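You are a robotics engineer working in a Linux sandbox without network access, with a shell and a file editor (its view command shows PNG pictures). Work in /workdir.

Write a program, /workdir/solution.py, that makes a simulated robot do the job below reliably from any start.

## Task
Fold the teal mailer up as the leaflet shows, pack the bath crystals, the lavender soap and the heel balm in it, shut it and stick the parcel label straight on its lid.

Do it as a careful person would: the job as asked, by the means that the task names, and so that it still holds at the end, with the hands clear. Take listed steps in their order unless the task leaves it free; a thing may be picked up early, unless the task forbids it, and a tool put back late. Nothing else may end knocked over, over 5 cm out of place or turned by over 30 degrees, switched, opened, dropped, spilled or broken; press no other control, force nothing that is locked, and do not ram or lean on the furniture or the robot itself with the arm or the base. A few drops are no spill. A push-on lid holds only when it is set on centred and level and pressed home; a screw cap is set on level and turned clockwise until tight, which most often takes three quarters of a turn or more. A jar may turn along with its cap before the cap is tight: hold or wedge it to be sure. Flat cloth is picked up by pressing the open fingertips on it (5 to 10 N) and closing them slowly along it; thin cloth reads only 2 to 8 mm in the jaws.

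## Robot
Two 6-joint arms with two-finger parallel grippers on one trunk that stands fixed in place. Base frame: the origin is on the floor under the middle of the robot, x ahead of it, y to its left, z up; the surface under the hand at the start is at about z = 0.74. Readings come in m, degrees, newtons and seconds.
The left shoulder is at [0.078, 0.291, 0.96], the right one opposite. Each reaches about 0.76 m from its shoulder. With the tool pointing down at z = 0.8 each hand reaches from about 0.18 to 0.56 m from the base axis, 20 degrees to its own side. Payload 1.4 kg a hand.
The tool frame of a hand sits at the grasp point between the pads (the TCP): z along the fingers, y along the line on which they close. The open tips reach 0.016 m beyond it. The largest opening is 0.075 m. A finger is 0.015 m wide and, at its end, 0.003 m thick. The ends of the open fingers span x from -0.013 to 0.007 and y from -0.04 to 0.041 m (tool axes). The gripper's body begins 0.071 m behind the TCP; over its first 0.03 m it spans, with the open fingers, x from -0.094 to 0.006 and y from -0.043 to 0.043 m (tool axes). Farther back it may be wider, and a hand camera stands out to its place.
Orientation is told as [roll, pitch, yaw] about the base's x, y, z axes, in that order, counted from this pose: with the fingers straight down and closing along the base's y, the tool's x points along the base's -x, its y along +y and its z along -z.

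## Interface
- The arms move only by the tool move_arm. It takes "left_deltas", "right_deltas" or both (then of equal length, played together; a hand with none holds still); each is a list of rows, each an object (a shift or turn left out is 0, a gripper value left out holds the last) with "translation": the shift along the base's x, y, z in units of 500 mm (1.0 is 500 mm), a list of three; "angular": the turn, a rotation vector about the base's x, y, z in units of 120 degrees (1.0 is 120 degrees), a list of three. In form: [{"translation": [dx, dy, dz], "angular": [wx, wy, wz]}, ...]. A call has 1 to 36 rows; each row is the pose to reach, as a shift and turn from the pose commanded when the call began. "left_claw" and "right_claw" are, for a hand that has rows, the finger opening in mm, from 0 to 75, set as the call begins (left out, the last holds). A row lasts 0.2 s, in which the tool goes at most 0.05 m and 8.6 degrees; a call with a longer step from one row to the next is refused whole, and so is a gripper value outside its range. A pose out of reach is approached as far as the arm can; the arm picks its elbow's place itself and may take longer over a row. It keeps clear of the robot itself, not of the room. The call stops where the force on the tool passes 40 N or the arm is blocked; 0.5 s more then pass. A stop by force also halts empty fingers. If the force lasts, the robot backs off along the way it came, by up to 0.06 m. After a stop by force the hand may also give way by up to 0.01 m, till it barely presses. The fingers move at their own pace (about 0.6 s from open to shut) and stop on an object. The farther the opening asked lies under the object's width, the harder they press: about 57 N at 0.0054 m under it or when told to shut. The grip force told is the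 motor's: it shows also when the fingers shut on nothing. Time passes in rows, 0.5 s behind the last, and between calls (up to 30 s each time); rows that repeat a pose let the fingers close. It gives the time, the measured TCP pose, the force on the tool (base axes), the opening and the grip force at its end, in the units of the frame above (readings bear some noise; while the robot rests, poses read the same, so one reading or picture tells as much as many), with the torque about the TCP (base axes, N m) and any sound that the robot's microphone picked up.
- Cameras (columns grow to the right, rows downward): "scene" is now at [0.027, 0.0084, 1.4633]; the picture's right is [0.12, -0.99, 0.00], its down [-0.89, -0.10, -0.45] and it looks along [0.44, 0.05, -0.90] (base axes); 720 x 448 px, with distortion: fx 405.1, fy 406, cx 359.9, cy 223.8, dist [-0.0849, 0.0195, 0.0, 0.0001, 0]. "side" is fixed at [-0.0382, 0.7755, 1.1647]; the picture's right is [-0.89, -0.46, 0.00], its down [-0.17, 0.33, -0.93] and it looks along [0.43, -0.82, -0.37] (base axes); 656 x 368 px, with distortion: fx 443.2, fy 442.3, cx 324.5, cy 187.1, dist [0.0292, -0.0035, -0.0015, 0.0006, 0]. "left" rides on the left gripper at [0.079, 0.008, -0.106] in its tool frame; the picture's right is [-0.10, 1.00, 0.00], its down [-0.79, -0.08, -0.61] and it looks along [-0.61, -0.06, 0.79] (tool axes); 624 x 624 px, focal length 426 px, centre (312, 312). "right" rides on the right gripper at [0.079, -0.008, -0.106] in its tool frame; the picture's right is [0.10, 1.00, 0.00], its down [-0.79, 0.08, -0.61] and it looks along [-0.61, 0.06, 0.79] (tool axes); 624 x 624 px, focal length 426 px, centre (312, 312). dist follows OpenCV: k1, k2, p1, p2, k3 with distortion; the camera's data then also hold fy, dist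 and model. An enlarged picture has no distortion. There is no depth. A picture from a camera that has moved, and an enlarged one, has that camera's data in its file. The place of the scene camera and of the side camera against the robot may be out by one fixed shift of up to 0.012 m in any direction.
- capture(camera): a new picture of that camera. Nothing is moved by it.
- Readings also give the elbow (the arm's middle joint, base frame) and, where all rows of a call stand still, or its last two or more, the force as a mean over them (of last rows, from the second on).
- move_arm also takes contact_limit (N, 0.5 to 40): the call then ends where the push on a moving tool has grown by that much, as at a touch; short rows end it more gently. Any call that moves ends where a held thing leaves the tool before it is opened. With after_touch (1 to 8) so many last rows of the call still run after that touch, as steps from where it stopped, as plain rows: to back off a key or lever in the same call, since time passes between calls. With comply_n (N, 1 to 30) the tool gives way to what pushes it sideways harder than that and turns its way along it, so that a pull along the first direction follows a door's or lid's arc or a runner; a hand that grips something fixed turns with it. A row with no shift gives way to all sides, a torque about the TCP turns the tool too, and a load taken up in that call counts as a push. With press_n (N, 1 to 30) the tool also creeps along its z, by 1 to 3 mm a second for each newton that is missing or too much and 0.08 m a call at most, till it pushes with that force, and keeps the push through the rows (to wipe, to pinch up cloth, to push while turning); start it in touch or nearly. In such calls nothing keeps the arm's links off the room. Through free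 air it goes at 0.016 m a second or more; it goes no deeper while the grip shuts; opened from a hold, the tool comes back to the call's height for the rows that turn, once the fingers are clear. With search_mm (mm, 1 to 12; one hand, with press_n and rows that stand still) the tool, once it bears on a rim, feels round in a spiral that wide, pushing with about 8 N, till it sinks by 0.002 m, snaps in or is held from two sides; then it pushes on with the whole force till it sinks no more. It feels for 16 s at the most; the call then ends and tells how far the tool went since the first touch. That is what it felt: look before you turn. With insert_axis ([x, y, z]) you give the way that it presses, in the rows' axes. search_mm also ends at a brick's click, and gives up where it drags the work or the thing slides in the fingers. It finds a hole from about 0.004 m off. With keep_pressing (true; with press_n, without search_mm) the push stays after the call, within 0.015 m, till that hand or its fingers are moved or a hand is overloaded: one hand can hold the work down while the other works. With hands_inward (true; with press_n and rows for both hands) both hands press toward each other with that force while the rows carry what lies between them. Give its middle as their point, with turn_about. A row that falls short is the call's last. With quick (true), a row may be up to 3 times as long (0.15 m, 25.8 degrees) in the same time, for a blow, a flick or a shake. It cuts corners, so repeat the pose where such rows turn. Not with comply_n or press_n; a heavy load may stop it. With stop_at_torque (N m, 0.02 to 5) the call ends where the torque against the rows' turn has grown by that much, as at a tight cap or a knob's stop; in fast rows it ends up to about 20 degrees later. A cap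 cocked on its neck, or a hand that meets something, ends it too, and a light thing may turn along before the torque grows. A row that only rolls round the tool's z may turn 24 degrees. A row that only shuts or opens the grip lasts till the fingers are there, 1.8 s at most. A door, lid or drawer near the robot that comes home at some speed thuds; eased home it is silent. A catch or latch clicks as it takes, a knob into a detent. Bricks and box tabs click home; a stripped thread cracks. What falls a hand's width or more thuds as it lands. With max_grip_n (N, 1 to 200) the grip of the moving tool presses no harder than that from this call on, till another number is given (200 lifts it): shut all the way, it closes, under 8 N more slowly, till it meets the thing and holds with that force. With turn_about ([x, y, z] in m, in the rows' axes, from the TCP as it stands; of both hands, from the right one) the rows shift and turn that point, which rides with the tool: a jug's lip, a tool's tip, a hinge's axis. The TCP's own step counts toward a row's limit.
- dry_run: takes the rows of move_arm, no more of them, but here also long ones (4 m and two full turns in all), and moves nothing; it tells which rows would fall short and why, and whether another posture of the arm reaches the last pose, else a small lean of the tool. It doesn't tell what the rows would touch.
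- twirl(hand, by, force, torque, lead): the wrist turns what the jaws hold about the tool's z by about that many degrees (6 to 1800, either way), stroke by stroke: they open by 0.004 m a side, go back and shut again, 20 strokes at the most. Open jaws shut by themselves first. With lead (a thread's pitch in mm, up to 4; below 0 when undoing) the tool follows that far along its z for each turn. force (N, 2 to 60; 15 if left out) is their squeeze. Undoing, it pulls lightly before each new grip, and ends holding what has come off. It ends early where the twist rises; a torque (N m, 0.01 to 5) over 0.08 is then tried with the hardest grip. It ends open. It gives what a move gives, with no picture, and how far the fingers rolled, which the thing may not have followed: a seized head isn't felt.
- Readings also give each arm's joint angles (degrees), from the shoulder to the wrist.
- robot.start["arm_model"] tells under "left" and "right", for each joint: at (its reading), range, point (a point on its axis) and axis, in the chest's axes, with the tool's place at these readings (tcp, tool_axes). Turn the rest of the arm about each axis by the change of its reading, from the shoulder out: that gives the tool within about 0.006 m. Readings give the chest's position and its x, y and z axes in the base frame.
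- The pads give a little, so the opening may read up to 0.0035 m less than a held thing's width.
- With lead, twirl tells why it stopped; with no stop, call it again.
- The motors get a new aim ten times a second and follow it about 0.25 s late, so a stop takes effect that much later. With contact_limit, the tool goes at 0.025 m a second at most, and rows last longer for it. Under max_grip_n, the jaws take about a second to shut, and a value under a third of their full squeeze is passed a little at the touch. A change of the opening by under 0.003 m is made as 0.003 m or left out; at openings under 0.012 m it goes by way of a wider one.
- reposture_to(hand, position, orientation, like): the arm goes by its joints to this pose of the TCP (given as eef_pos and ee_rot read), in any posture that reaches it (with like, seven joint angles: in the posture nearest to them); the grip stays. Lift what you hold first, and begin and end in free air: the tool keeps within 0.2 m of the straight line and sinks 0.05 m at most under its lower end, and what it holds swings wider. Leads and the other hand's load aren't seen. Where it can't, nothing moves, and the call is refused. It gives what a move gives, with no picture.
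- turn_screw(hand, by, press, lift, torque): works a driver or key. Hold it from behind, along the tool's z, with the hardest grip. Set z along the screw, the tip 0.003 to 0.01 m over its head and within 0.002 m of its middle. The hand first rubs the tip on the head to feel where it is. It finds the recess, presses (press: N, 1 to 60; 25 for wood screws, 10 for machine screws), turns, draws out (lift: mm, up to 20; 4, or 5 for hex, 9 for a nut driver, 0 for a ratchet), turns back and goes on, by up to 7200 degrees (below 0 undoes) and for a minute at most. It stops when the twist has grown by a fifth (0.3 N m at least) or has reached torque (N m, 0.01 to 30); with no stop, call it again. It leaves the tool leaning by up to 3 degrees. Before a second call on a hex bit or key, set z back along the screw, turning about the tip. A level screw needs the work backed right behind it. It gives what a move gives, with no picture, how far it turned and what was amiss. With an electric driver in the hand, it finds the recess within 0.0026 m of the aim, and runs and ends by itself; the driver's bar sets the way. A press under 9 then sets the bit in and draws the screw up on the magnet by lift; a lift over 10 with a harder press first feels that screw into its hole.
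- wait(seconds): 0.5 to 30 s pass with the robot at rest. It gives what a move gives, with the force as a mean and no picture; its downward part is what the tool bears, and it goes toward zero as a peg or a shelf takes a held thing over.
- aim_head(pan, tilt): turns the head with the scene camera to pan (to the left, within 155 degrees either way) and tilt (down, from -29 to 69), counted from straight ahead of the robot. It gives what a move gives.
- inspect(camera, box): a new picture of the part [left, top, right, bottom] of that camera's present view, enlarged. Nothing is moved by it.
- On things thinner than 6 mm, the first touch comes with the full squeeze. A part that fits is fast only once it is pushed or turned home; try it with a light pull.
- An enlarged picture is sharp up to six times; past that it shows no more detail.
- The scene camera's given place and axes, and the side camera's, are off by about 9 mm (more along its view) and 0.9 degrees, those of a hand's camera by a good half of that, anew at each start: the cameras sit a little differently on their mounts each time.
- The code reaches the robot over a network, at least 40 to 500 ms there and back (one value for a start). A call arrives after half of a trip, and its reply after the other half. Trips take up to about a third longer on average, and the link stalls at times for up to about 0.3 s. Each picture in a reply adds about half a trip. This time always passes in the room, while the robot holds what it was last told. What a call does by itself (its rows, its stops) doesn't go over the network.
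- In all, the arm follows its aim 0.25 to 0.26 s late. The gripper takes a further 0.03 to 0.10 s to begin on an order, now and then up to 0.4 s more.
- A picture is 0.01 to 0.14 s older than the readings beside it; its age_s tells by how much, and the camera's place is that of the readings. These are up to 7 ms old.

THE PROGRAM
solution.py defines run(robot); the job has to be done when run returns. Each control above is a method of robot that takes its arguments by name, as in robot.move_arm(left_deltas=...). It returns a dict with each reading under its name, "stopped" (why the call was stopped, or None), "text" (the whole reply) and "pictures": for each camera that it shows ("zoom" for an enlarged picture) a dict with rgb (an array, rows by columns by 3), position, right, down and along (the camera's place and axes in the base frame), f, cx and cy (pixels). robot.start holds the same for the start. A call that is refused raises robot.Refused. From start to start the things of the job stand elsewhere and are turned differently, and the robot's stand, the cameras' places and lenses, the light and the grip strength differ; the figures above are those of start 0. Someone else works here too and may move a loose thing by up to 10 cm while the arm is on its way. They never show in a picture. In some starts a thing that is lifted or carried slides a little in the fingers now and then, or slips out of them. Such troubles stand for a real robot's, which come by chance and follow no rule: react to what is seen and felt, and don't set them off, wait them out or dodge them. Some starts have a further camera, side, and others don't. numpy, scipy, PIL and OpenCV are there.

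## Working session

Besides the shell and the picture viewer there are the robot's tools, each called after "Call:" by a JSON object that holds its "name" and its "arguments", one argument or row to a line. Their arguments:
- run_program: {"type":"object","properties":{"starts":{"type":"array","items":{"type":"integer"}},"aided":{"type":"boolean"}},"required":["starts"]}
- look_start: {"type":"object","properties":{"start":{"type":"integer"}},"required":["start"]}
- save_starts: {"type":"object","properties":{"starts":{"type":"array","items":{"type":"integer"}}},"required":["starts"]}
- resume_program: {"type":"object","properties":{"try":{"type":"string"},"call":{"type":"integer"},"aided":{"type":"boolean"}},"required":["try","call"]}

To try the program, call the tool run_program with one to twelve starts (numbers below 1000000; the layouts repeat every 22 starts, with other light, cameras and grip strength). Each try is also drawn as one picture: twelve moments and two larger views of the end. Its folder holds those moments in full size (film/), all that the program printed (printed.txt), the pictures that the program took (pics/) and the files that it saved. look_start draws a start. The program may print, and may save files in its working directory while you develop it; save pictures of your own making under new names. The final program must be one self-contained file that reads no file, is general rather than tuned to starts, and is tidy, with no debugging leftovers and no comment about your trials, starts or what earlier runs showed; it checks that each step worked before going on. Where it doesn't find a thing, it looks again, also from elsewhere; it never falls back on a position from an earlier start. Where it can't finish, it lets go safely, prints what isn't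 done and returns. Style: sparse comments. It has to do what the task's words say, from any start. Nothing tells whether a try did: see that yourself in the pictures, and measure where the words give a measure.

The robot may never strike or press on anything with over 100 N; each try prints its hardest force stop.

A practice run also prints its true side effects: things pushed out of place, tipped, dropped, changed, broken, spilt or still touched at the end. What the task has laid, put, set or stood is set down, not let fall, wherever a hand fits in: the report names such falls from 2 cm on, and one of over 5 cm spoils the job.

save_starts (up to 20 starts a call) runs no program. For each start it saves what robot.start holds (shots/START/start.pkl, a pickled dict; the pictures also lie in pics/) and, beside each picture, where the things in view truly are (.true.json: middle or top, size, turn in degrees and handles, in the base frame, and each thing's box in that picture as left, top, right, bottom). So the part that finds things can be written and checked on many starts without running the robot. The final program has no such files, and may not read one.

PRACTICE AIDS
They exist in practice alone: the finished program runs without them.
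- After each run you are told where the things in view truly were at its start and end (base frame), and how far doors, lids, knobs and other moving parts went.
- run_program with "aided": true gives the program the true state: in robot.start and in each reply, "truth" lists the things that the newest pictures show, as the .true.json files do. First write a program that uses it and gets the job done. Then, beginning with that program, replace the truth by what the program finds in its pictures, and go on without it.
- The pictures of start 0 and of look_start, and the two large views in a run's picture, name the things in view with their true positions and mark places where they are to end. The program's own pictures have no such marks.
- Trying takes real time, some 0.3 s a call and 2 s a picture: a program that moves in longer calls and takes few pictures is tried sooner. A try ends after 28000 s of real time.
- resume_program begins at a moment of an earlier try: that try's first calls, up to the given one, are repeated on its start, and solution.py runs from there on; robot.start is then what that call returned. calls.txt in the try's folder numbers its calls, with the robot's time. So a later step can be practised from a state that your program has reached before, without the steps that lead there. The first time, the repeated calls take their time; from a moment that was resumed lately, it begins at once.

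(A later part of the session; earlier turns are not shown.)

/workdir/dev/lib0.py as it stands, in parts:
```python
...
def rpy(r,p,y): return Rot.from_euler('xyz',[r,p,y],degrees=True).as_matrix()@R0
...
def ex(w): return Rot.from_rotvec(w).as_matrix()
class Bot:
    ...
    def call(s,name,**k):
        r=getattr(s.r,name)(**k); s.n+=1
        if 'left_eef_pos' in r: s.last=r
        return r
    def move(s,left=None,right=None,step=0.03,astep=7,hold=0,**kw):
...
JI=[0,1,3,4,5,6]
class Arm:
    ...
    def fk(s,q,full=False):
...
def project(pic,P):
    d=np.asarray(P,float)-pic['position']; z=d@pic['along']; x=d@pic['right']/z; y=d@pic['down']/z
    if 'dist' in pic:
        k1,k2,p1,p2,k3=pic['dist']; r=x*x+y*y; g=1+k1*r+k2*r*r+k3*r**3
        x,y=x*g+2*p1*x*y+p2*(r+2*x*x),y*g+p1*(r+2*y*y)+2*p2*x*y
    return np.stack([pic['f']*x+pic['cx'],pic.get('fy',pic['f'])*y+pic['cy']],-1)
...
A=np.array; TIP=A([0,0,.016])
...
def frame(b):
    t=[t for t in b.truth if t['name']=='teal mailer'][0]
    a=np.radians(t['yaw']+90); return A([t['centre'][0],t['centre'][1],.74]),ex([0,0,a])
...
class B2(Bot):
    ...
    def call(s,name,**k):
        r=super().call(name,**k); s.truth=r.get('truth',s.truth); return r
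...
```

View /workdir/pics/m.png

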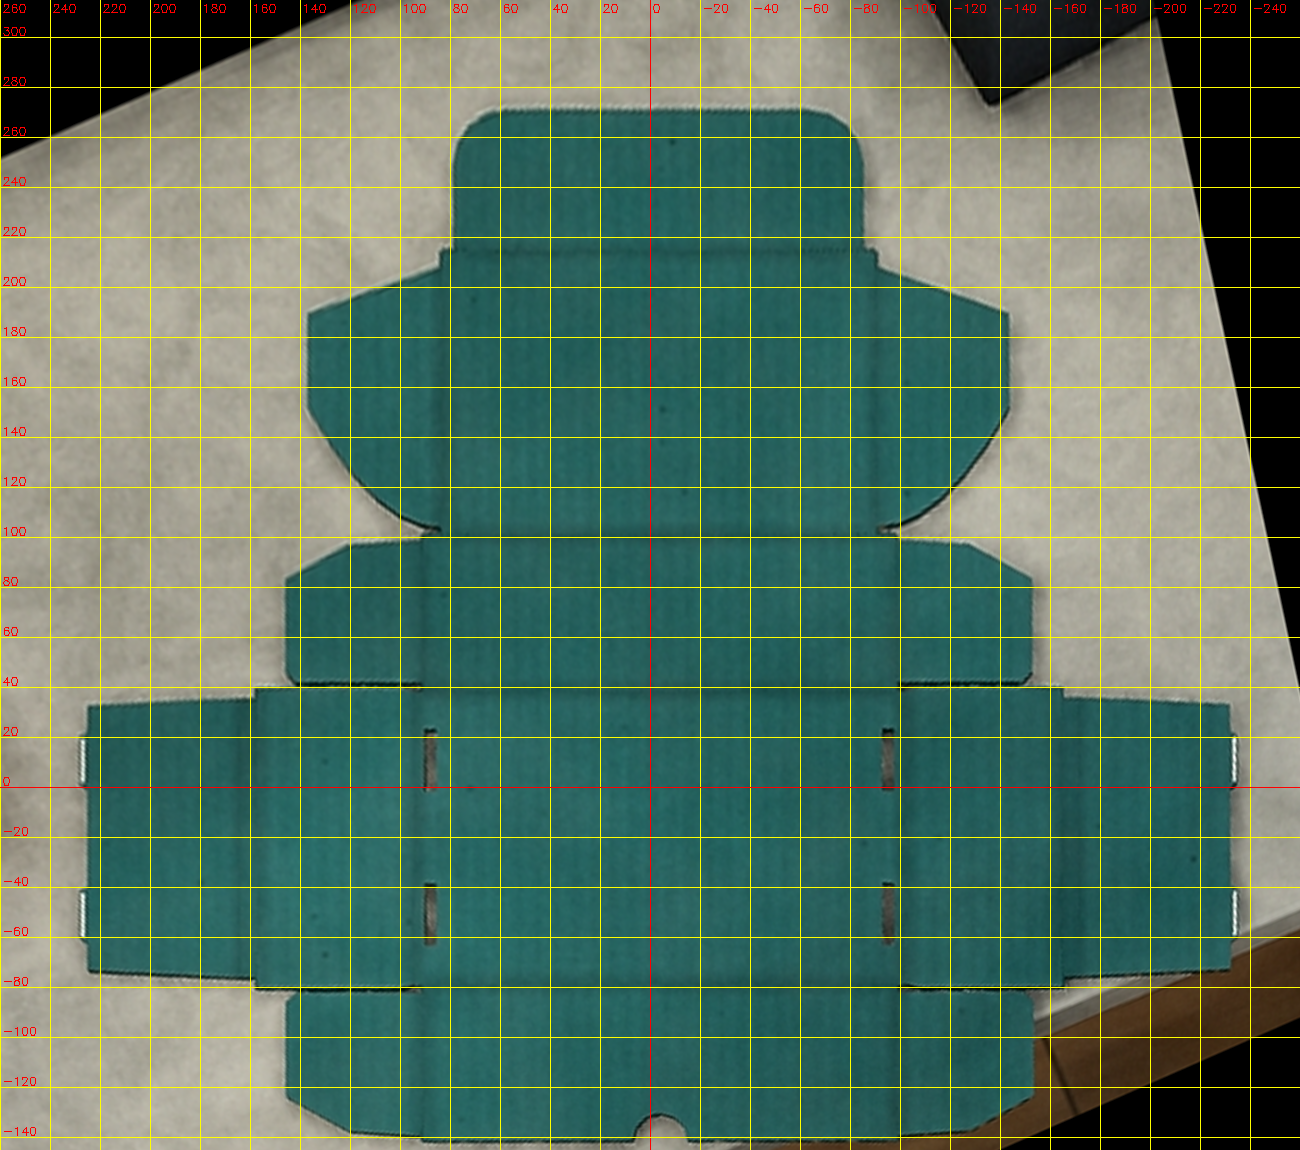

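```bash
cd /workdir; cat > dev/vis.py <<'E'
import cv2
from scipy import ndimage
CARD = 0.0028
TABLE = 0.74


def mirrored(half):
    return half + [(u, -v) for u, v in half[::-1]]


def blank():
    """Panels of the flat blank in mm: parent, point on the crease, crease axis, outline."""
    p = {
        'base': (None, None, None, mirrored([(-59, 98), (59, 98)])),
        'front': ('base', (-59, 0), (0, 1), mirrored([(-111, 0), (-114, 8), (-122, 11), (-122, 95), (-59, 95)])),
        'back': ('base', (59, 0), (0, -1), mirrored([(59, 95), (122, 95)])),
        'lid': ('back', (122, 0), (0, -1), mirrored([(122, 87.3), (235.5, 87.3)])),
        'tuck': ('lid', (235.5, 0), (0, -1), mirrored([(235.5, 82), (272, 82), (281, 79.5), (288.5, 72), (291.5, 62)])),
    }
    ear = [(61, 95), (62, 145), (65, 149), (104, 149), (118, 123), (120, 95)]
    side = {
        'fear': ('front', 95, [(-u, v) for u, v in ear]),
        'bear': ('back', 95, ear),
        'outer': ('base', 98, [(-60.3, 98), (-60.3, 161.3), (60.3, 161.3), (60.3, 98)]),
        'top': ('outer', 161.3, [(-56, 161.3), (-56, 168), (56, 168), (56, 161.3)]),
        'inner': ('top', 168, [(-56, 168), (-53, 228.5), (53, 228.5), (56, 168)]),
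        'wing': ('lid', 87.3, [(124, 87.3), (127, 100), (133, 111), (143, 122), (157, 132), (171, 140.3),
                               (210, 140.3), (228, 87.3)]),
    }
    for s, tag in ((1, 'L'), (-1, 'R')):
        for name, (parent, v0, poly) in side.items():
            p[name + tag] = (parent if parent in p else parent + tag, (0, s * v0), (s, 0), [(u, s * v) for u, v in poly])
    out = {}
    for name, (parent, at, axis, poly) in p.items():
        poly = np.array(poly) / 1000
        if cv2.contourArea(poly.astype(np.float32), True) < 0:
            poly = poly[::-1]
        out[name] = (parent, None if at is None else np.r_[np.array(at) / 1000, 0], None if at is None else np.r_[axis, 0.], poly)
    return out


PANELS = blank()


def in_polygon(poly, pts):
    a, b = poly[:, None], np.roll(poly, -1, 0)[:, None]
    cross = (a[..., 1] > pts[:, 1]) != (b[..., 1] > pts[:, 1])
    at = a[..., 0] + (pts[:, 1] - a[..., 1]) * (b[..., 0] - a[..., 0]) / (b[..., 1] - a[..., 1] + 1e-12)
    return (cross & (pts[:, 0] < at)).sum(0) % 2 == 1


def rim_samples(gap=0.004):
    out = {}
    for name, (_, _, _, poly) in PANELS.items():
        pts, normals = [], []
        for a, b in zip(poly, np.roll(poly, -1, 0)):
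            size = np.linalg.norm(b - a)
            n = int(size / gap)
            for k in range(n):
                pts.append(a + (b - a) * (k + .5) / n)
                normals.append([(b - a)[1] / size, -(b - a)[0] / size])
        out[name] = (np.c_[pts, np.zeros(len(pts))], np.c_[normals, np.zeros(len(pts))])
    return out


RIMS = rim_samples()


def placed(state):
    """Turn and shift of each panel from the flat blank's frame into the base frame."""
    out = {'base': (ex([0, 0, np.radians(state['yaw'])]), np.array([state['x'], state['y'], TABLE + CARD / 2]))}
    for name, (parent, at, axis, _) in PANELS.items():
        if parent:
            R, t = out[parent]
            E = ex(axis * np.radians(state.get(name, 0)))
            out[name] = (R @ E, t + R @ (at - E @ at))
    return out


def ray_hits(frames, eye, pts, skip=None):
    """Least fraction of the way from eye to pts at which a panel is met."""
    best = np.full(len(pts), np.inf)
    for name, (R, t) in frames.items():
        if name == skip:
            continue
        e, d = (eye - t) @ R, (pts - eye) @ R
        with np.errstate(divide='ignore', invalid='ignore'):
            k = (np.sign(e[2]) * CARD / 2 - e[2]) / d[:, 2]
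        k = np.nan_to_num(k, posinf=-1, neginf=-1)
        hit = (k > 0) & in_polygon(PANELS[name][3], e[:2] + k[:, None] * d[:, :2])
        best = np.where(hit, np.minimum(best, k), best)
    return best


def tealness(rgb):
    f = rgb.astype(np.float32)
    return np.minimum(f[..., 1], f[..., 2] * 1.15) - f[..., 0]


def teal_mask(rgb):
    f = cv2.GaussianBlur(rgb.astype(np.float32), (0, 0), .8)
    r, g, b = f[..., 0], f[..., 1], f[..., 2]
    return (g > 1.45 * r + 6) & (b > 1.25 * r + 4) & (g > .75 * b) & (b > .65 * g)


def sample(img, uv):
    return ndimage.map_coordinates(img, [uv[..., 1] - .5, uv[..., 0] - .5], order=1, mode='nearest')


def moved_camera(pic, d):
    E = ex(d[3:])
    return dict(pic, position=pic['position'] + d[:3], right=E @ pic['right'], down=E @ pic['down'], along=E @ pic['along'])


def outline(state, pic):
    """Points of the mailer's outline as seen in pic: panel, place on it and image normal."""
    frames = placed(state)
    eye = pic['position']
    h, w = pic['rgb'].shape[:2]
    out = []
    for name, (R, t) in frames.items():
        pts, nrm = RIMS[name]
        face = [0, 0, np.sign((eye - t) @ R[:, 2]) * CARD / 2]
        P = (pts + face) @ R.T + t
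        N = nrm @ R.T
        T = np.cross(R[:, 2], N)
        view = P - eye
        out_dir = np.cross(T, view)
        out_dir /= np.linalg.norm(out_dir, axis=1)[:, None]
        facing = (out_dir * N).sum(1)
        out_dir *= np.sign(facing)[:, None]
        uv = project(pic, P)
        ok = (view @ pic['along'] > .03) & (uv > 4).all(1) & (uv < [w - 4, h - 4]).all(1) & (np.abs(facing) > .12)
        ok &= ray_hits(frames, eye, P, name) > .995
        for far in (.0015, .005):
            ok &= np.isinf(ray_hits(frames, eye, P + out_dir * far))
        tan = project(pic, P + T * .001) - uv
        n = np.c_[tan[:, 1], -tan[:, 0]]
        n *= (np.sign(((project(pic, P + out_dir * .001) - uv) * n).sum(1)) / (np.linalg.norm(n, axis=1) + 1e-9))[:, None]
        out.append((name, (pts + face)[ok], uv[ok], n[ok]))
    return out


def find_edges(pic, uv, n, reach):
    """Nearest fall from teal to something else along each normal."""
    if 'teal' not in pic:
        pic['teal'] = cv2.GaussianBlur(tealness(pic['rgb']), (0, 0), .7)
        pic['mask'] = teal_mask(pic['rgb']).astype(np.float32)
    steps = np.arange(-reach - 4, reach + 4.01, .5)
    line = uv[:, None] + steps[:, None] * n[:, None]
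    prof, mask = sample(pic['teal'], line), sample(pic['mask'], line)
    fall = (prof[:, 6:-10] - prof[:, 10:-6])
    good = (mask[:, 2:-14] > .5) & (mask[:, 16:] < .5) & (fall > 6) & (fall > .25 * prof[:, 2:-14])
    good[:, 1:-1] &= (fall[:, 1:-1] >= fall[:, :-2]) & (fall[:, 1:-1] > fall[:, 2:])
    good[:, [0, -1]] = False
    at = steps[8:-8]
    k = np.where(good, np.abs(at), 1e9).argmin(1).clip(1, len(at) - 2)
    i = np.arange(len(uv))
    a, b, c = fall[i, k - 1], fall[i, k], fall[i, k + 1]
    off = at[k] + .25 * (a - c) / np.minimum(a - 2 * b + c, -1e-6)
    return uv + off[:, None] * n, good.any(1)


def fit(apply, x0, sigma, reaches=(24, 16, 10, 6, 4, 3), noise=2.0):
    """Fit parameters x so that the outlines of apply(x) = [(state, pic), ...] lie on teal edges."""
    x0, sigma = np.array(x0, float), np.array(sigma, float)
    x = x0.copy()
    for reach in reaches:
        seen, total = [], 0
        for state, pic in apply(x):
            parts = []
            for name, local, uv, n in outline(state, pic):
                total += len(uv)
                if len(uv):
                    found, ok = find_edges(pic, uv, n, reach)
                    parts.append((name, local[ok], found[ok], n[ok]))
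            seen.append(parts)

        def misses(x):
            out = [np.zeros(0)]
            for (state, pic), parts in zip(apply(x), seen):
                frames = placed(state)
                for name, local, found, n in parts:
                    R, t = frames[name]
                    out.append(((project(pic, local @ R.T + t) - found) * n).sum(1))
            return np.concatenate(out)

        e = misses(x)
        J = np.array([(misses(x + d * sigma * 1e-3) - e) * 1e3 for d in np.eye(len(x))]).T
        z, dz = (x - x0) / sigma, np.zeros(len(x))
        for _ in range(6):
            w = 1 / (1 + ((e + J @ dz) / max(.7, reach / 4)) ** 2) ** 2 / noise ** 2
            H = (J.T * w) @ J + np.eye(len(x))
            dz = -np.linalg.solve(H, (J.T * w) @ e + z)
        x = x + dz * sigma
    e = e + J @ dz
    return x, np.sqrt(np.diag(np.linalg.inv(H))) * sigma, (np.abs(e) < 1.5).sum(), total
E
cat > dev/dbg.py <<'E'
def overlay(state,pic,f=None):
    im=pic['rgb'].copy()
    for name,(R,t) in placed(state).items():
        P=np.c_[PANELS[name][3],np.zeros(len(PANELS[name][3]))]@R.T+t
        if ((P-pic['position'])@pic['along']).min()<.02: continue
        cv2.polylines(im,[np.round((project(pic,P)-.5)*8).astype(np.int32)],True,(255,0,0),1,cv2.LINE_AA,3)
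    if f: cv2.imwrite(f,im[...,::-1])
    return im
SHORT={'front wall':'front','back wall':'back','lid':'lid','front ear':'fear','back ear':'bear','outer wall':'outer','wall top':'top','inner wall':'inner','lid wing':'wing'}
def tname(n):
    n=n[12:]; tag=''
    if n.startswith('left '): n,tag=n[5:],'L'
    if n.startswith('right '): n,tag=n[6:],'R'
    return SHORT.get(n,'tuck' if 'tuck' in n or 'flap' in n else n)+tag
def tstate(truth):
    s={}
    for t in truth:
        if t['name']=='teal mailer': s.update(x=t['centre'][0],y=t['centre'][1],yaw=t['yaw']+90,tilt=t['tilt'])
        if 'now' in t: s[tname(t['name'])]=t['now']
    return s
def tflat(truth):
    s=tstate(truth); T={tname(t['name']):t for t in truth if 'pivot' in t}
    if 'innerL' in T and 'innerR' in T:
        d=np.array(T['innerL']['handles'][0])-T['innerR']['handles'][0]; s['yaw']=np.degrees(np.arctan2(d[1],d[0]))-90
    return s
E
cat dev/lib0.py > solution.py; cat >> solution.py <<'E'
def run(robot):
    b=B2(robot); out=[]
    b.move(left=(A([.3,.45,1.0]),rpy(0,0,0)),right=(A([.3,-.45,1.0]),rpy(0,0,0)),step=.045,astep=8)
    r=b.call('capture',camera='scene'); out.append(('scene',r['pictures']['scene'],b.last,r['truth']))
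    for h,s in (('left',1),('right',-1)):
        for i,(p,a) in enumerate((((.36,.12,.92),(0,0,0)),((.36,.12,.92),(0,0,0)),((.40,.15,.84),(0,0,0)),((.36,.12,.92),(0,0,0)),((.38,.12,.84),(0,0,-80)),((.45,.15,.84),(0,0,-130)),((.36,.12,.86),(0,0,50)),((.36,.0,.84),(-35,0,0)),((.4,.1,.84),(0,-35,0)),((.4,.1,.84),(0,-35,-70)),((.4,.1,.84),(0,20,0)),((.36,.12,.92),(0,0,0)))):
            if i==1: b.move(**{h:(A([.33,.05*s+.03,.97]),rpy(5*s,5,10*s))},step=.045,astep=8)
            b.move(**{h:(A(p)*[1,s,1]+[0,.03,0],rpy(a[0]*s,a[1],a[2]*s))},step=.045,astep=8)
            r=b.call('capture',camera=h); out.append((h,r['pictures'][h],b.last,b.cmd[h]))
        b.move(**{h:(A([.3,.45*s,1.0]),rpy(0,0,0))},step=.045,astep=8)
    pickle.dump(out,open('cal.pkl','wb'))
E
sed -i 's/^            print(s.n,h,.cmd.,s.cmd\[h\]\[0\]/            if 0: print(s.n,h,"cmd",s.cmd[h][0]/' solution.py
```

```text
(no output)
```

Call:
{"name": "run_program", "arguments": {
  "starts": [0,19],
  "aided": true
}}

```text
start 0: the program ran to its end; ended at 69 s after 54 calls; force stops 0; side effects: none; picture: runs/015_start0/film.png
truly, at the start (base frame, m): teal mailer middle [0.345, 0.034, 0.741], turned -94.0 degrees; bath crystals middle [0.48, 0.276, 0.748], turned -140.0 degrees; teal mailer inside top [0.349, 0.034, 0.743], turned -94.0 degrees; lavender soap middle [0.407, 0.4, 0.748], turned 60.0 degrees; heel balm middle [0.299, -0.25, 0.748], turned -10.0 degrees; parcel label middle [0.506, -0.308, 0.815], turned -117.0 degrees; teal mailer right front ear middle [0.249, -0.081, 0.741], turned to -0.0 degrees (shut 90.0, open 0.0); teal mailer right outer wall middle [0.338, -0.096, 0.741], turned to -0.0 degrees (shut 90.0, open 0.0); teal mailer right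 wall top middle [0.335, -0.13, 0.741], turned to 0.0 degrees (shut 90.0, open 0.0); teal mailer front wall middle [0.255, 0.04, 0.741], turned to 0.0 degrees (shut 90.0, open 0.0); teal mailer left front ear middle [0.264, 0.161, 0.741], turned to -0.0 degrees (shut 90.0, open 0.0); teal mailer left outer wall middle [0.353, 0.164, 0.741], turned to -0.0 degrees (shut 90.0, open 0.0); teal mailer right inner wall middle [0.333, -0.165, 0.741], turned to 0.0 degrees (shut 90.0, open 0.0); teal mailer left wall top middle [0.356, 0.199, 0.741], turned to 0.0 degrees (shut 90.0, open 0.0); teal mailer left inner wall middle [0.358, 0.233, 0.741], turned to 0.0 degrees (shut 90.0, open 0.0); teal mailer right back ear middle [0.427, -0.092, 0.741], turned to 0.0 degrees (shut 90.0, open 0.0)
truly, at the end (base frame, m): teal mailer middle [0.345, 0.034, 0.741], turned -94.0 degrees; bath crystals middle [0.48, 0.276, 0.748], turned -140.0 degrees; teal mailer inside top [0.349, 0.034, 0.743], turned -94.0 degrees; lavender soap middle [0.407, 0.4, 0.748], turned 60.0 degrees; heel balm middle [0.299, -0.25, 0.748], turned -10.0 degrees; parcel label middle [0.506, -0.308, 0.815], turned -117.0 degrees; label feeder middle [0.536, -0.324, 0.777], turned -117.0 degrees; teal mailer left inner wall middle [0.358, 0.233, 0.741], turned to 0.0 degrees (shut 90.0, open 0.0); teal mailer right inner wall middle [0.333, -0.165, 0.741], turned to 0.0 degrees (shut 90.0, open 0.0); teal mailer left wall top middle [0.356, 0.199, 0.741], turned to 0.0 degrees (shut 90.0, open 0.0); teal mailer right wall top middle [0.335, -0.13, 0.741], turned to 0.0 degrees (shut 90.0, open 0.0); teal mailer left outer wall middle [0.353, 0.164, 0.741], turned to -0.0 degrees (shut 90.0, open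 0.0); teal mailer left front ear middle [0.264, 0.161, 0.741], turned to -0.0 degrees (shut 90.0, open 0.0); teal mailer right back ear middle [0.427, -0.092, 0.741], turned to 0.0 degrees (shut 90.0, open 0.0); teal mailer right outer wall middle [0.338, -0.096, 0.741], turned to -0.0 degrees (shut 90.0, open 0.0); teal mailer right lid wing middle [0.519, -0.087, 0.741], turned to 0.0 degrees (shut 90.0, open 0.0)
truly, parts that move: teal mailer right front ear turns from 90 (shut) to 0 (open) degrees: -0 at the start, -0 to -0 on the way, -0 at the end; teal mailer right outer wall turns from 90 (shut) to 0 (open) degrees: -0 at the start, -0 to -0 on the way, -0 at the end; teal mailer right wall top turns from 90 (shut) to 0 (open) degrees: 0 at the start, 0 to 0 on the way, 0 at the end; teal mailer front wall turns from 90 (shut) to 0 (open) degrees: 0 at the start, 0 to 0 on the way, 0 at the end; teal mailer left front ear turns from 90 (shut) to 0 (open) degrees: -0 at the start, -0 to -0 on the way, -0 at the end; teal mailer left outer wall turns from 90 (shut) to 0 (open) degrees: -0 at the start, -0 to -0 on the way, -0 at the end; teal mailer right inner wall turns from 90 (shut) to 0 (open) degrees: 0 at the start, 0 to 0 on the way, 0 at the end; teal mailer left wall top turns from 90 (shut) to 0 (open) degrees: 0 at the start, 0 to 0 on the way, 0 at the end

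start 19: the program ran to its end; ended at 72 s after 54 calls; force stops 0; side effects: none; picture: runs/015_start19/film.png
truly, at the start (base frame, m): teal mailer middle [0.397, 0.082, 0.741], turned -83.0 degrees; bath crystals middle [0.613, 0.298, 0.748], turned 31.0 degrees; teal mailer inside top [0.401, 0.082, 0.743], turned -83.0 degrees; lavender soap middle [0.356, 0.384, 0.748], turned 139.0 degrees; heel balm middle [0.457, -0.302, 0.748], turned -37.0 degrees; parcel label middle [0.59, -0.223, 0.815], turned -98.0 degrees; teal mailer left outer wall middle [0.38, 0.211, 0.741], turned to -0.0 degrees (shut 90.0, open 0.0); teal mailer left front ear middle [0.292, 0.19, 0.741], turned to -0.0 degrees (shut 90.0, open 0.0); teal mailer left wall top middle [0.375, 0.245, 0.741], turned to 0.0 degrees (shut 90.0, open 0.0); teal mailer right front ear middle [0.324, -0.05, 0.741], turned to -0.0 degrees (shut 90.0, open 0.0); teal mailer left inner wall middle [0.371, 0.279, 0.741], turned to 0.0 degrees (shut 90.0, open 0.0); teal mailer right inner wall middle [0.422, -0.116, 0.741], turned to 0.0 degrees (shut 90.0, open 0.0); teal mailer right wall top middle [0.418, -0.082, 0.741], turned to 0.0 degrees (shut 90.0, open 0.0); teal mailer right outer wall middle [0.413, -0.047, 0.741], turned to -0.0 degrees (shut 90.0, open 0.0); teal mailer front wall middle [0.307, 0.07, 0.741], turned to 0.0 degrees (shut 90.0, open 0.0); teal mailer left back ear middle [0.469, 0.214, 0.741], turned to 0.0 degrees (shut 90.0, open 0.0)
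truly, at the end (base frame, m): teal mailer middle [0.397, 0.082, 0.741], turned -83.0 degrees; bath crystals middle [0.613, 0.298, 0.748], turned 31.0 degrees; teal mailer inside top [0.401, 0.082, 0.743], turned -83.0 degrees; lavender soap middle [0.356, 0.384, 0.748], turned 139.0 degrees; heel balm middle [0.457, -0.302, 0.748], turned -37.0 degrees; parcel label middle [0.59, -0.223, 0.815], turned -98.0 degrees; teal mailer left inner wall middle [0.371, 0.279, 0.741], turned to 0.0 degrees (shut 90.0, open 0.0); label feeder middle [0.622, -0.227, 0.777], turned -98.0 degrees; teal mailer left wall top middle [0.375, 0.245, 0.741], turned to 0.0 degrees (shut 90.0, open 0.0); teal mailer left outer wall middle [0.38, 0.211, 0.741], turned to -0.0 degrees (shut 90.0, open 0.0); teal mailer right inner wall middle [0.422, -0.116, 0.741], turned to 0.0 degrees (shut 90.0, open 0.0); teal mailer left front ear middle [0.292, 0.19, 0.741], turned to -0.0 degrees (shut 90.0, open 0.0); teal mailer left back ear middle [0.469, 0.214, 0.741], turned to 0.0 degrees (shut 90.0, open 0.0); teal mailer right wall top middle [0.418, -0.082, 0.741], turned to 0.0 degrees (shut 90.0, open 0.0); teal mailer right outer wall middle [0.413, -0.047, 0.741], turned to -0.0 degrees (shut 90.0, open 0.0); teal mailer right front ear middle [0.324, -0.05, 0.741], turned to -0.0 degrees (shut 90.0, open 0.0)
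truly, parts that move: teal mailer left outer wall turns from 90 (shut) to 0 (open) degrees: -0 at the start, -0 to -0 on the way, -0 at the end; teal mailer left front ear turns from 90 (shut) to 0 (open) degrees: -0 at the start, -0 to -0 on the way, -0 at the end; teal mailer left wall top turns from 90 (shut) to 0 (open) degrees: 0 at the start, 0 to 0 on the way, 0 at the end; teal mailer right front ear turns from 90 (shut) to 0 (open) degrees: -0 at the start, -0 to -0 on the way, -0 at the end; teal mailer left inner wall turns from 90 (shut) to 0 (open) degrees: 0 at the start, 0 to 0 on the way, 0 at the end; teal mailer right inner wall turns from 90 (shut) to 0 (open) degrees: 0 at the start, 0 to 0 on the way, 0 at the end; teal mailer right wall top turns from 90 (shut) to 0 (open) degrees: 0 at the start, 0 to 0 on the way, 0 at the end; teal mailer right outer wall turns from 90 (shut) to 0 (open) degrees: -0 at the start, -0 to -0 on the way, -0 at the end
```

```bash
cd /workdir/dev; cat > load.py <<'E'
for _f in ('lib0','vis','dbg'): exec(open('/workdir/dev/'+_f+'.py').read())
E
cat > t.py <<'E'
exec(open('load.py').read())
import sys
for s in (0,19):
    D=pickle.load(open(f'../runs/015_start{s}/cal.pkl','rb'))
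    st0=pickle.load(open(f'../shots/{s}/start.pkl','rb'))
    S=tflat(D[0][3]); print(S['x'],S['y'],S['yaw'])
    ims=[];res=[]
    for h,pic,last,cmd in D:
        t=time.time()
        find_edges(pic,np.zeros((1,2)),np.ones((1,2)),3)
        x,sd,n,tot=fit(lambda x:[(S,moved_camera(pic,x))],np.zeros(6),[.01]*3+[.05]*3,reaches=(50,40,24,16,10,6,4,3) if h!='scene' else (16,10,6,4,3))
        q=moved_camera(pic,x); ims.append(cv2.resize(overlay(S,q),(400,400)))
        if h=='scene': print(h,x[:3]*1e3,np.degrees(x[3:]),n,tot); continue
        p=A(last[h+'_eef_pos']); R=rpy(*last[h+'_ee_rot']); tip=p+R@TIP
        d=q['position']+ex(x[3:])@(tip-pic['position'])-tip
        qq=np.radians(A(last[h+'_joint angles'])[JI]); pf,Rf=Arm(st0,h).fk(qq)
        print(h[0],'tip err',np.round(d*1e3,1),'tool',np.round(R.T@d*1e3,1),'rot',np.round(np.degrees(x[3:]),1),'sd',np.round(sd[:3].max()*1e3,1),n,tot,'fk',np.round((pf-p)*1e3,1),'%.1fs'%(time.time()-t))
        res.append((h,qq,p,R,d,x[3:],cmd))
    pickle.dump(res,open(f'calres{s}.pkl','wb'))
    cv2.imwrite('../pics/m.png',np.vstack([np.hstack(ims[i:i+4]) for i in (0,8)])[...,::-1])
E
python3 t.py
```

```text
0.345 0.034 -3.4799175042697073
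scene [10.5214  5.8654  4.2827] [0.1921 0.1041 0.026 ] 413 420
l tip err [-2.4  3.9  1.5] tool [ 2.5  3.9 -1.5] rot [-0.6  2.2  0.1] sd 1.2 207 248 fk [ 0.4  0.1 -0.1] 1.5s
l tip err [-2.7  3.4  0.7] tool [ 2.7  3.4 -0.7] rot [-0.5  2.3 -0.1] sd 1.2 204 245 fk [ 0.2  0.1 -0.2] 1.5s
l tip err [-3.3  2.9  2.2] tool [ 3.3  2.9 -2.2] rot [-0.7  2.2 -0.1] sd 1.4 118 172 fk [ 0.3 -0.2 -0.1] 1.5s
l tip err [-1.4  4.5  0.9] tool [ 1.4  4.5 -0.8] rot [-0.6  2.1  0.1] sd 1.1 200 245 fk [ 0.1 -0.2 -0.5] 1.3s
l tip err [ 2.9  5.9 -0.1] tool [5.2 3.9 0.1] rot [0.4 1.7 0.2] sd 0.6 191 321 fk [-0.2 -0.3 -0.3] 0.8s
l tip err [ 2.7  0.3 -1.6] tool [2.  1.9 1.6] rot [ 0.   0.8 -0.2] sd 0.8 140 323 fk [ 0.1 -0.1 -0.2] 1.0s
l tip err [-4.7 -0.5  1.1] tool [ 3.4  3.2 -1.1] rot [-0.9  1.9 -0.1] sd 1.8 120 158 fk [-0.1  0.2 -0.1] 0.8s
l tip err [-0.8  7.3 -1. ] tool [ 0.8  6.6 -3.3] rot [ 0.1  1.9 -0.5] sd 2.1 152 236 fk [-0.2  0.1 -0.5] 0.8s
l tip err [-3.8  5.9 -4.2] tool [5.5 5.9 1.4] rot [ 0.1  2.5 -0.4] sd 1.3 143 160 fk [0.4 0.  0.3] 0.7s
l tip err [ 1.2  5.4 -3.1] tool [ 5.6  3.  -0.1] rot [ 0.3  1.3 -0.6] sd 1.2 203 228 fk [ 0.3  0.  -0.1] 0.8s
l tip err [-1.   2.6  2. ] tool [ 1.6  2.6 -1.6] rot [-0.6  1.3  0.2] sd 3.0 89 207 fk [-0.1  0.2 -0.2] 0.9s
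l tip err [-2.1  4.5  0.9] tool [ 2.2  4.5 -0.9] rot [-0.7  2.3  0.1] sd 1.2 205 247 fk [ 0.1  0.4 -0.4] 0.8s
r tip err [-2.9 -3.9 -3.2] tool [ 2.9 -3.9  3.2] rot [ 0.3 -0.3 -1.4] sd 2.0 170 222 fk [ 0.1 -0.1 -0. ] 0.8s
r tip err [-4.  -2.6 -2.9] tool [ 4.1 -2.5  2.8] rot [ 0.1 -0.1 -1.2] sd 1.8 162 218 fk [ 0.4 -0.   0.2] 0.8s
r tip err [-4.  -2.8 -2.7] tool [ 4.2 -2.8  2.5] rot [ 0.1 -0.2 -1.1] sd 1.4 115 166 fk [0.3 0.3 0.1] 0.9s
r tip err [-2.7 -4.2 -3.2] tool [ 2.8 -4.1  3.2] rot [ 0.1 -0.2 -1.4] sd 1.8 163 216 fk [-0.   0.3 -0.5] 0.9s
r tip err [ 3.2 -4.5 -3.9] tool [ 4.  -3.9  3.7] rot [ 0.  -0.2 -1.4] sd 0.5 191 303 fk [0.1 0.2 0. ] 0.9s
r tip err [ 3.3  2.3 -4. ] tool [ 0.6 -4.1  3.9] rot [ 0.  -0.3 -1.1] sd 0.7 142 321 fk [ 0.7 -0.2  0. ] 0.7s
r tip err [ 3.9  0.5 -1.8] tool [ 3.  -2.6  1.6] rot [ 0.3 -1.  -1.5] sd 1.4 140 239 fk [-0.2  0.1 -0.3] 1.0s
r tip err [ 4.2 -0.1 -2. ] tool [ 3.6 -2.3  1.9] rot [ 0.2 -1.  -1.6] sd 1.3 141 236 fk [-0.5  0.1  0. ] 1.8s
r tip err [ 4.6  1.8 -0.1] tool [ 1.5 -4.5  1.2] rot [ 0.3 -0.9 -0.7] sd 7.7 23 88 fk [-0.1 -0.3 -0.4] 1.5s
r tip err [ 4.3  2.  -0.5] tool [ 1.2 -4.4  1.4] rot [ 0.5 -0.9 -0.8] sd 7.6 17 76 fk [-0.2  0.2 -0.5] 1.4s
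r tip err [ 0.1  2.  -0.6] tool [-1.3 -1.1 -1.2] rot [ 0.4 -0.  -0. ] sd 10.0 14 89 fk [0.2 0.1 0.2] 1.0s
r tip err [-1.7 -0.2  0.3] tool [-0.3  1.7 -0.4] rot [-0.1  0.2 -0.9] sd 9.6 25 87 fk [ 0.   0.1 -0.2] 0.7s
0.397 0.082 7.364746244982655
scene [-9.7305 -0.5399  6.4775] [-0.0065 -0.4322  0.3836] 405 420
l tip err [ 1.7 -5.1  6.1] tool [-1.6 -5.1 -6.1] rot [ 0.8 -2.  -1.9] sd 1.4 239 301 fk [-0.4 -0.1 -0.4] 0.7s
l tip err [ 1.2 -6.2  5.5] tool [-1.1 -6.2 -5.5] rot [ 0.9 -2.  -2.1] sd 1.6 225 287 fk [ 0.3 -0.2  0.1] 0.8s
l tip err [ 1.3 -6.6  6.3] tool [-1.4 -6.7 -6.3] rot [ 1.2 -2.  -2. ] sd 2.2 151 220 fk [-0.  -0.4 -0.3] 1.1s
l tip err [ 2.4 -4.9  5.5] tool [-2.3 -4.8 -5.5] rot [ 0.9 -2.1 -1.9] sd 1.3 231 295 fk [-0.  -0.3  0.1] 0.8s
l tip err [-2.3 -4.7  7.7] tool [-4.3 -3.  -7.7] rot [ 0.7 -2.2 -1.7] sd 2.0 117 226 fk [0.1 0.1 0.2] 0.8s
l tip err [-3.9 -2.6  8. ] tool [-4.5 -1.3 -8. ] rot [ 0.5 -2.2 -1.9] sd 0.9 114 240 fk [-0.2  0.5 -0.6] 1.0s
l tip err [ 4.4 -5.3  6.7] tool [ 1.1 -6.7 -6.7] rot [ 1.  -1.5 -1.9] sd 2.4 130 192 fk [ 0.4 -0.   0. ] 0.7s
l tip err [1.5 0.  5.9] tool [-1.5 -3.3 -4.8] rot [ 1.1 -2.9 -1.1] sd 2.5 135 199 fk [ 0.2 -0.5  0.2] 0.7s
l tip err [-3.5 -6.1  9.1] tool [-2.2 -6.1 -9.5] rot [ 1.5 -1.9 -0.7] sd 2.0 165 192 fk [-0.1 -0.7 -0.2] 0.7s
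l tip err [-5.1 -0.3  7.9] tool [-3.3 -4.8 -7.3] rot [ 1.4 -3.  -1.1] sd 2.5 171 195 fk [ 0.2 -0.4 -0.1] 0.7s
l tip err [ 5.1 -7.4  1.8] tool [-4.3 -7.4 -3.3] rot [ 0.4 -1.9 -2.5] sd 2.1 49 225 fk [-0.1 -0.5  0.3] 0.7s
l tip err [ 2.  -5.3  5.5] tool [-1.9 -5.4 -5.5] rot [ 0.8 -2.  -1.9] sd 1.5 216 288 fk [ 0.5 -0.2 -0.3] 0.8s
r tip err [-3.9 -8.   5.4] tool [ 3.9 -7.9 -5.5] rot [0.4 5.5 1.1] sd 1.2 226 282 fk [-0.3 -0.   0. ] 0.7s
r tip err [-5.3 -7.3  5.2] tool [ 5.5 -7.1 -5.3] rot [0.4 5.9 1.2] sd 1.3 199 258 fk [-0.1  0.1 -0.2] 0.7s
r tip err [-6.4 -3.8  3.7] tool [ 6.4 -3.5 -3.9] rot [0.6 4.8 1.1] sd 2.5 78 185 fk [-0.1 -0.2 -0.1] 0.7s
r tip err [-3.7 -8.5  5.1] tool [ 4.  -8.4 -5.2] rot [0.6 5.8 1. ] sd 1.4 178 252 fk [-0.4  0.  -0.2] 0.7s
r tip err [ -0.2 -18.1   1.1] tool [17.9 -2.5 -1.6] rot [-0.2  5.4  1. ] sd 1.1 136 345 fk [ 0.1 -0.3  0.3] 0.8s
r tip err [  1.7 -13.   -2.5] tool [10.9  7.4  2.3] rot [0.8 4.9 1.1] sd 1.2 139 222 fk [-0.2  0.3 -0.1] 1.3s
r tip err [  3.2 -14.3  -3.3] tool [10.8  9.9  3.4] rot [0.8 5.  0.7] sd 1.3 121 176 fk [-0.3  0.1 -0.2] 0.7s
r tip err [  3.2 -15.   -3.5] tool [11.2 10.6  3.4] rot [0.7 5.1 0.7] sd 1.3 121 177 fk [ 0.1 -0.1  0.1] 0.7s
r tip err [-0.5 -7.2 -1. ] tool [2.3 5.2 4.5] rot [-1.5  0.1  0.1] sd 9.5 2 46 fk [-0.1 -0.7 -0.1] 0.7s
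r tip err [-0.   0.4  0.1] tool [-0.1 -0.2 -0.2] rot [0.1 0.  0. ] sd 10.0 1 43 fk [-0.5 -0.1 -0.6] 0.7s
r tip err [0. 0. 0.] tool [0. 0. 0.] rot [0. 0. 0.] sd 10.0 0 47 fk [ 0. -0. -0.] 0.7s
r tip err [-5.8 -0.7  0.1] tool [-1.6  5.6 -0.6] rot [-0.1  1.3  0.4] sd 10.0 3 48 fk [ 0.5 -0.1 -0.1] 0.6s
```

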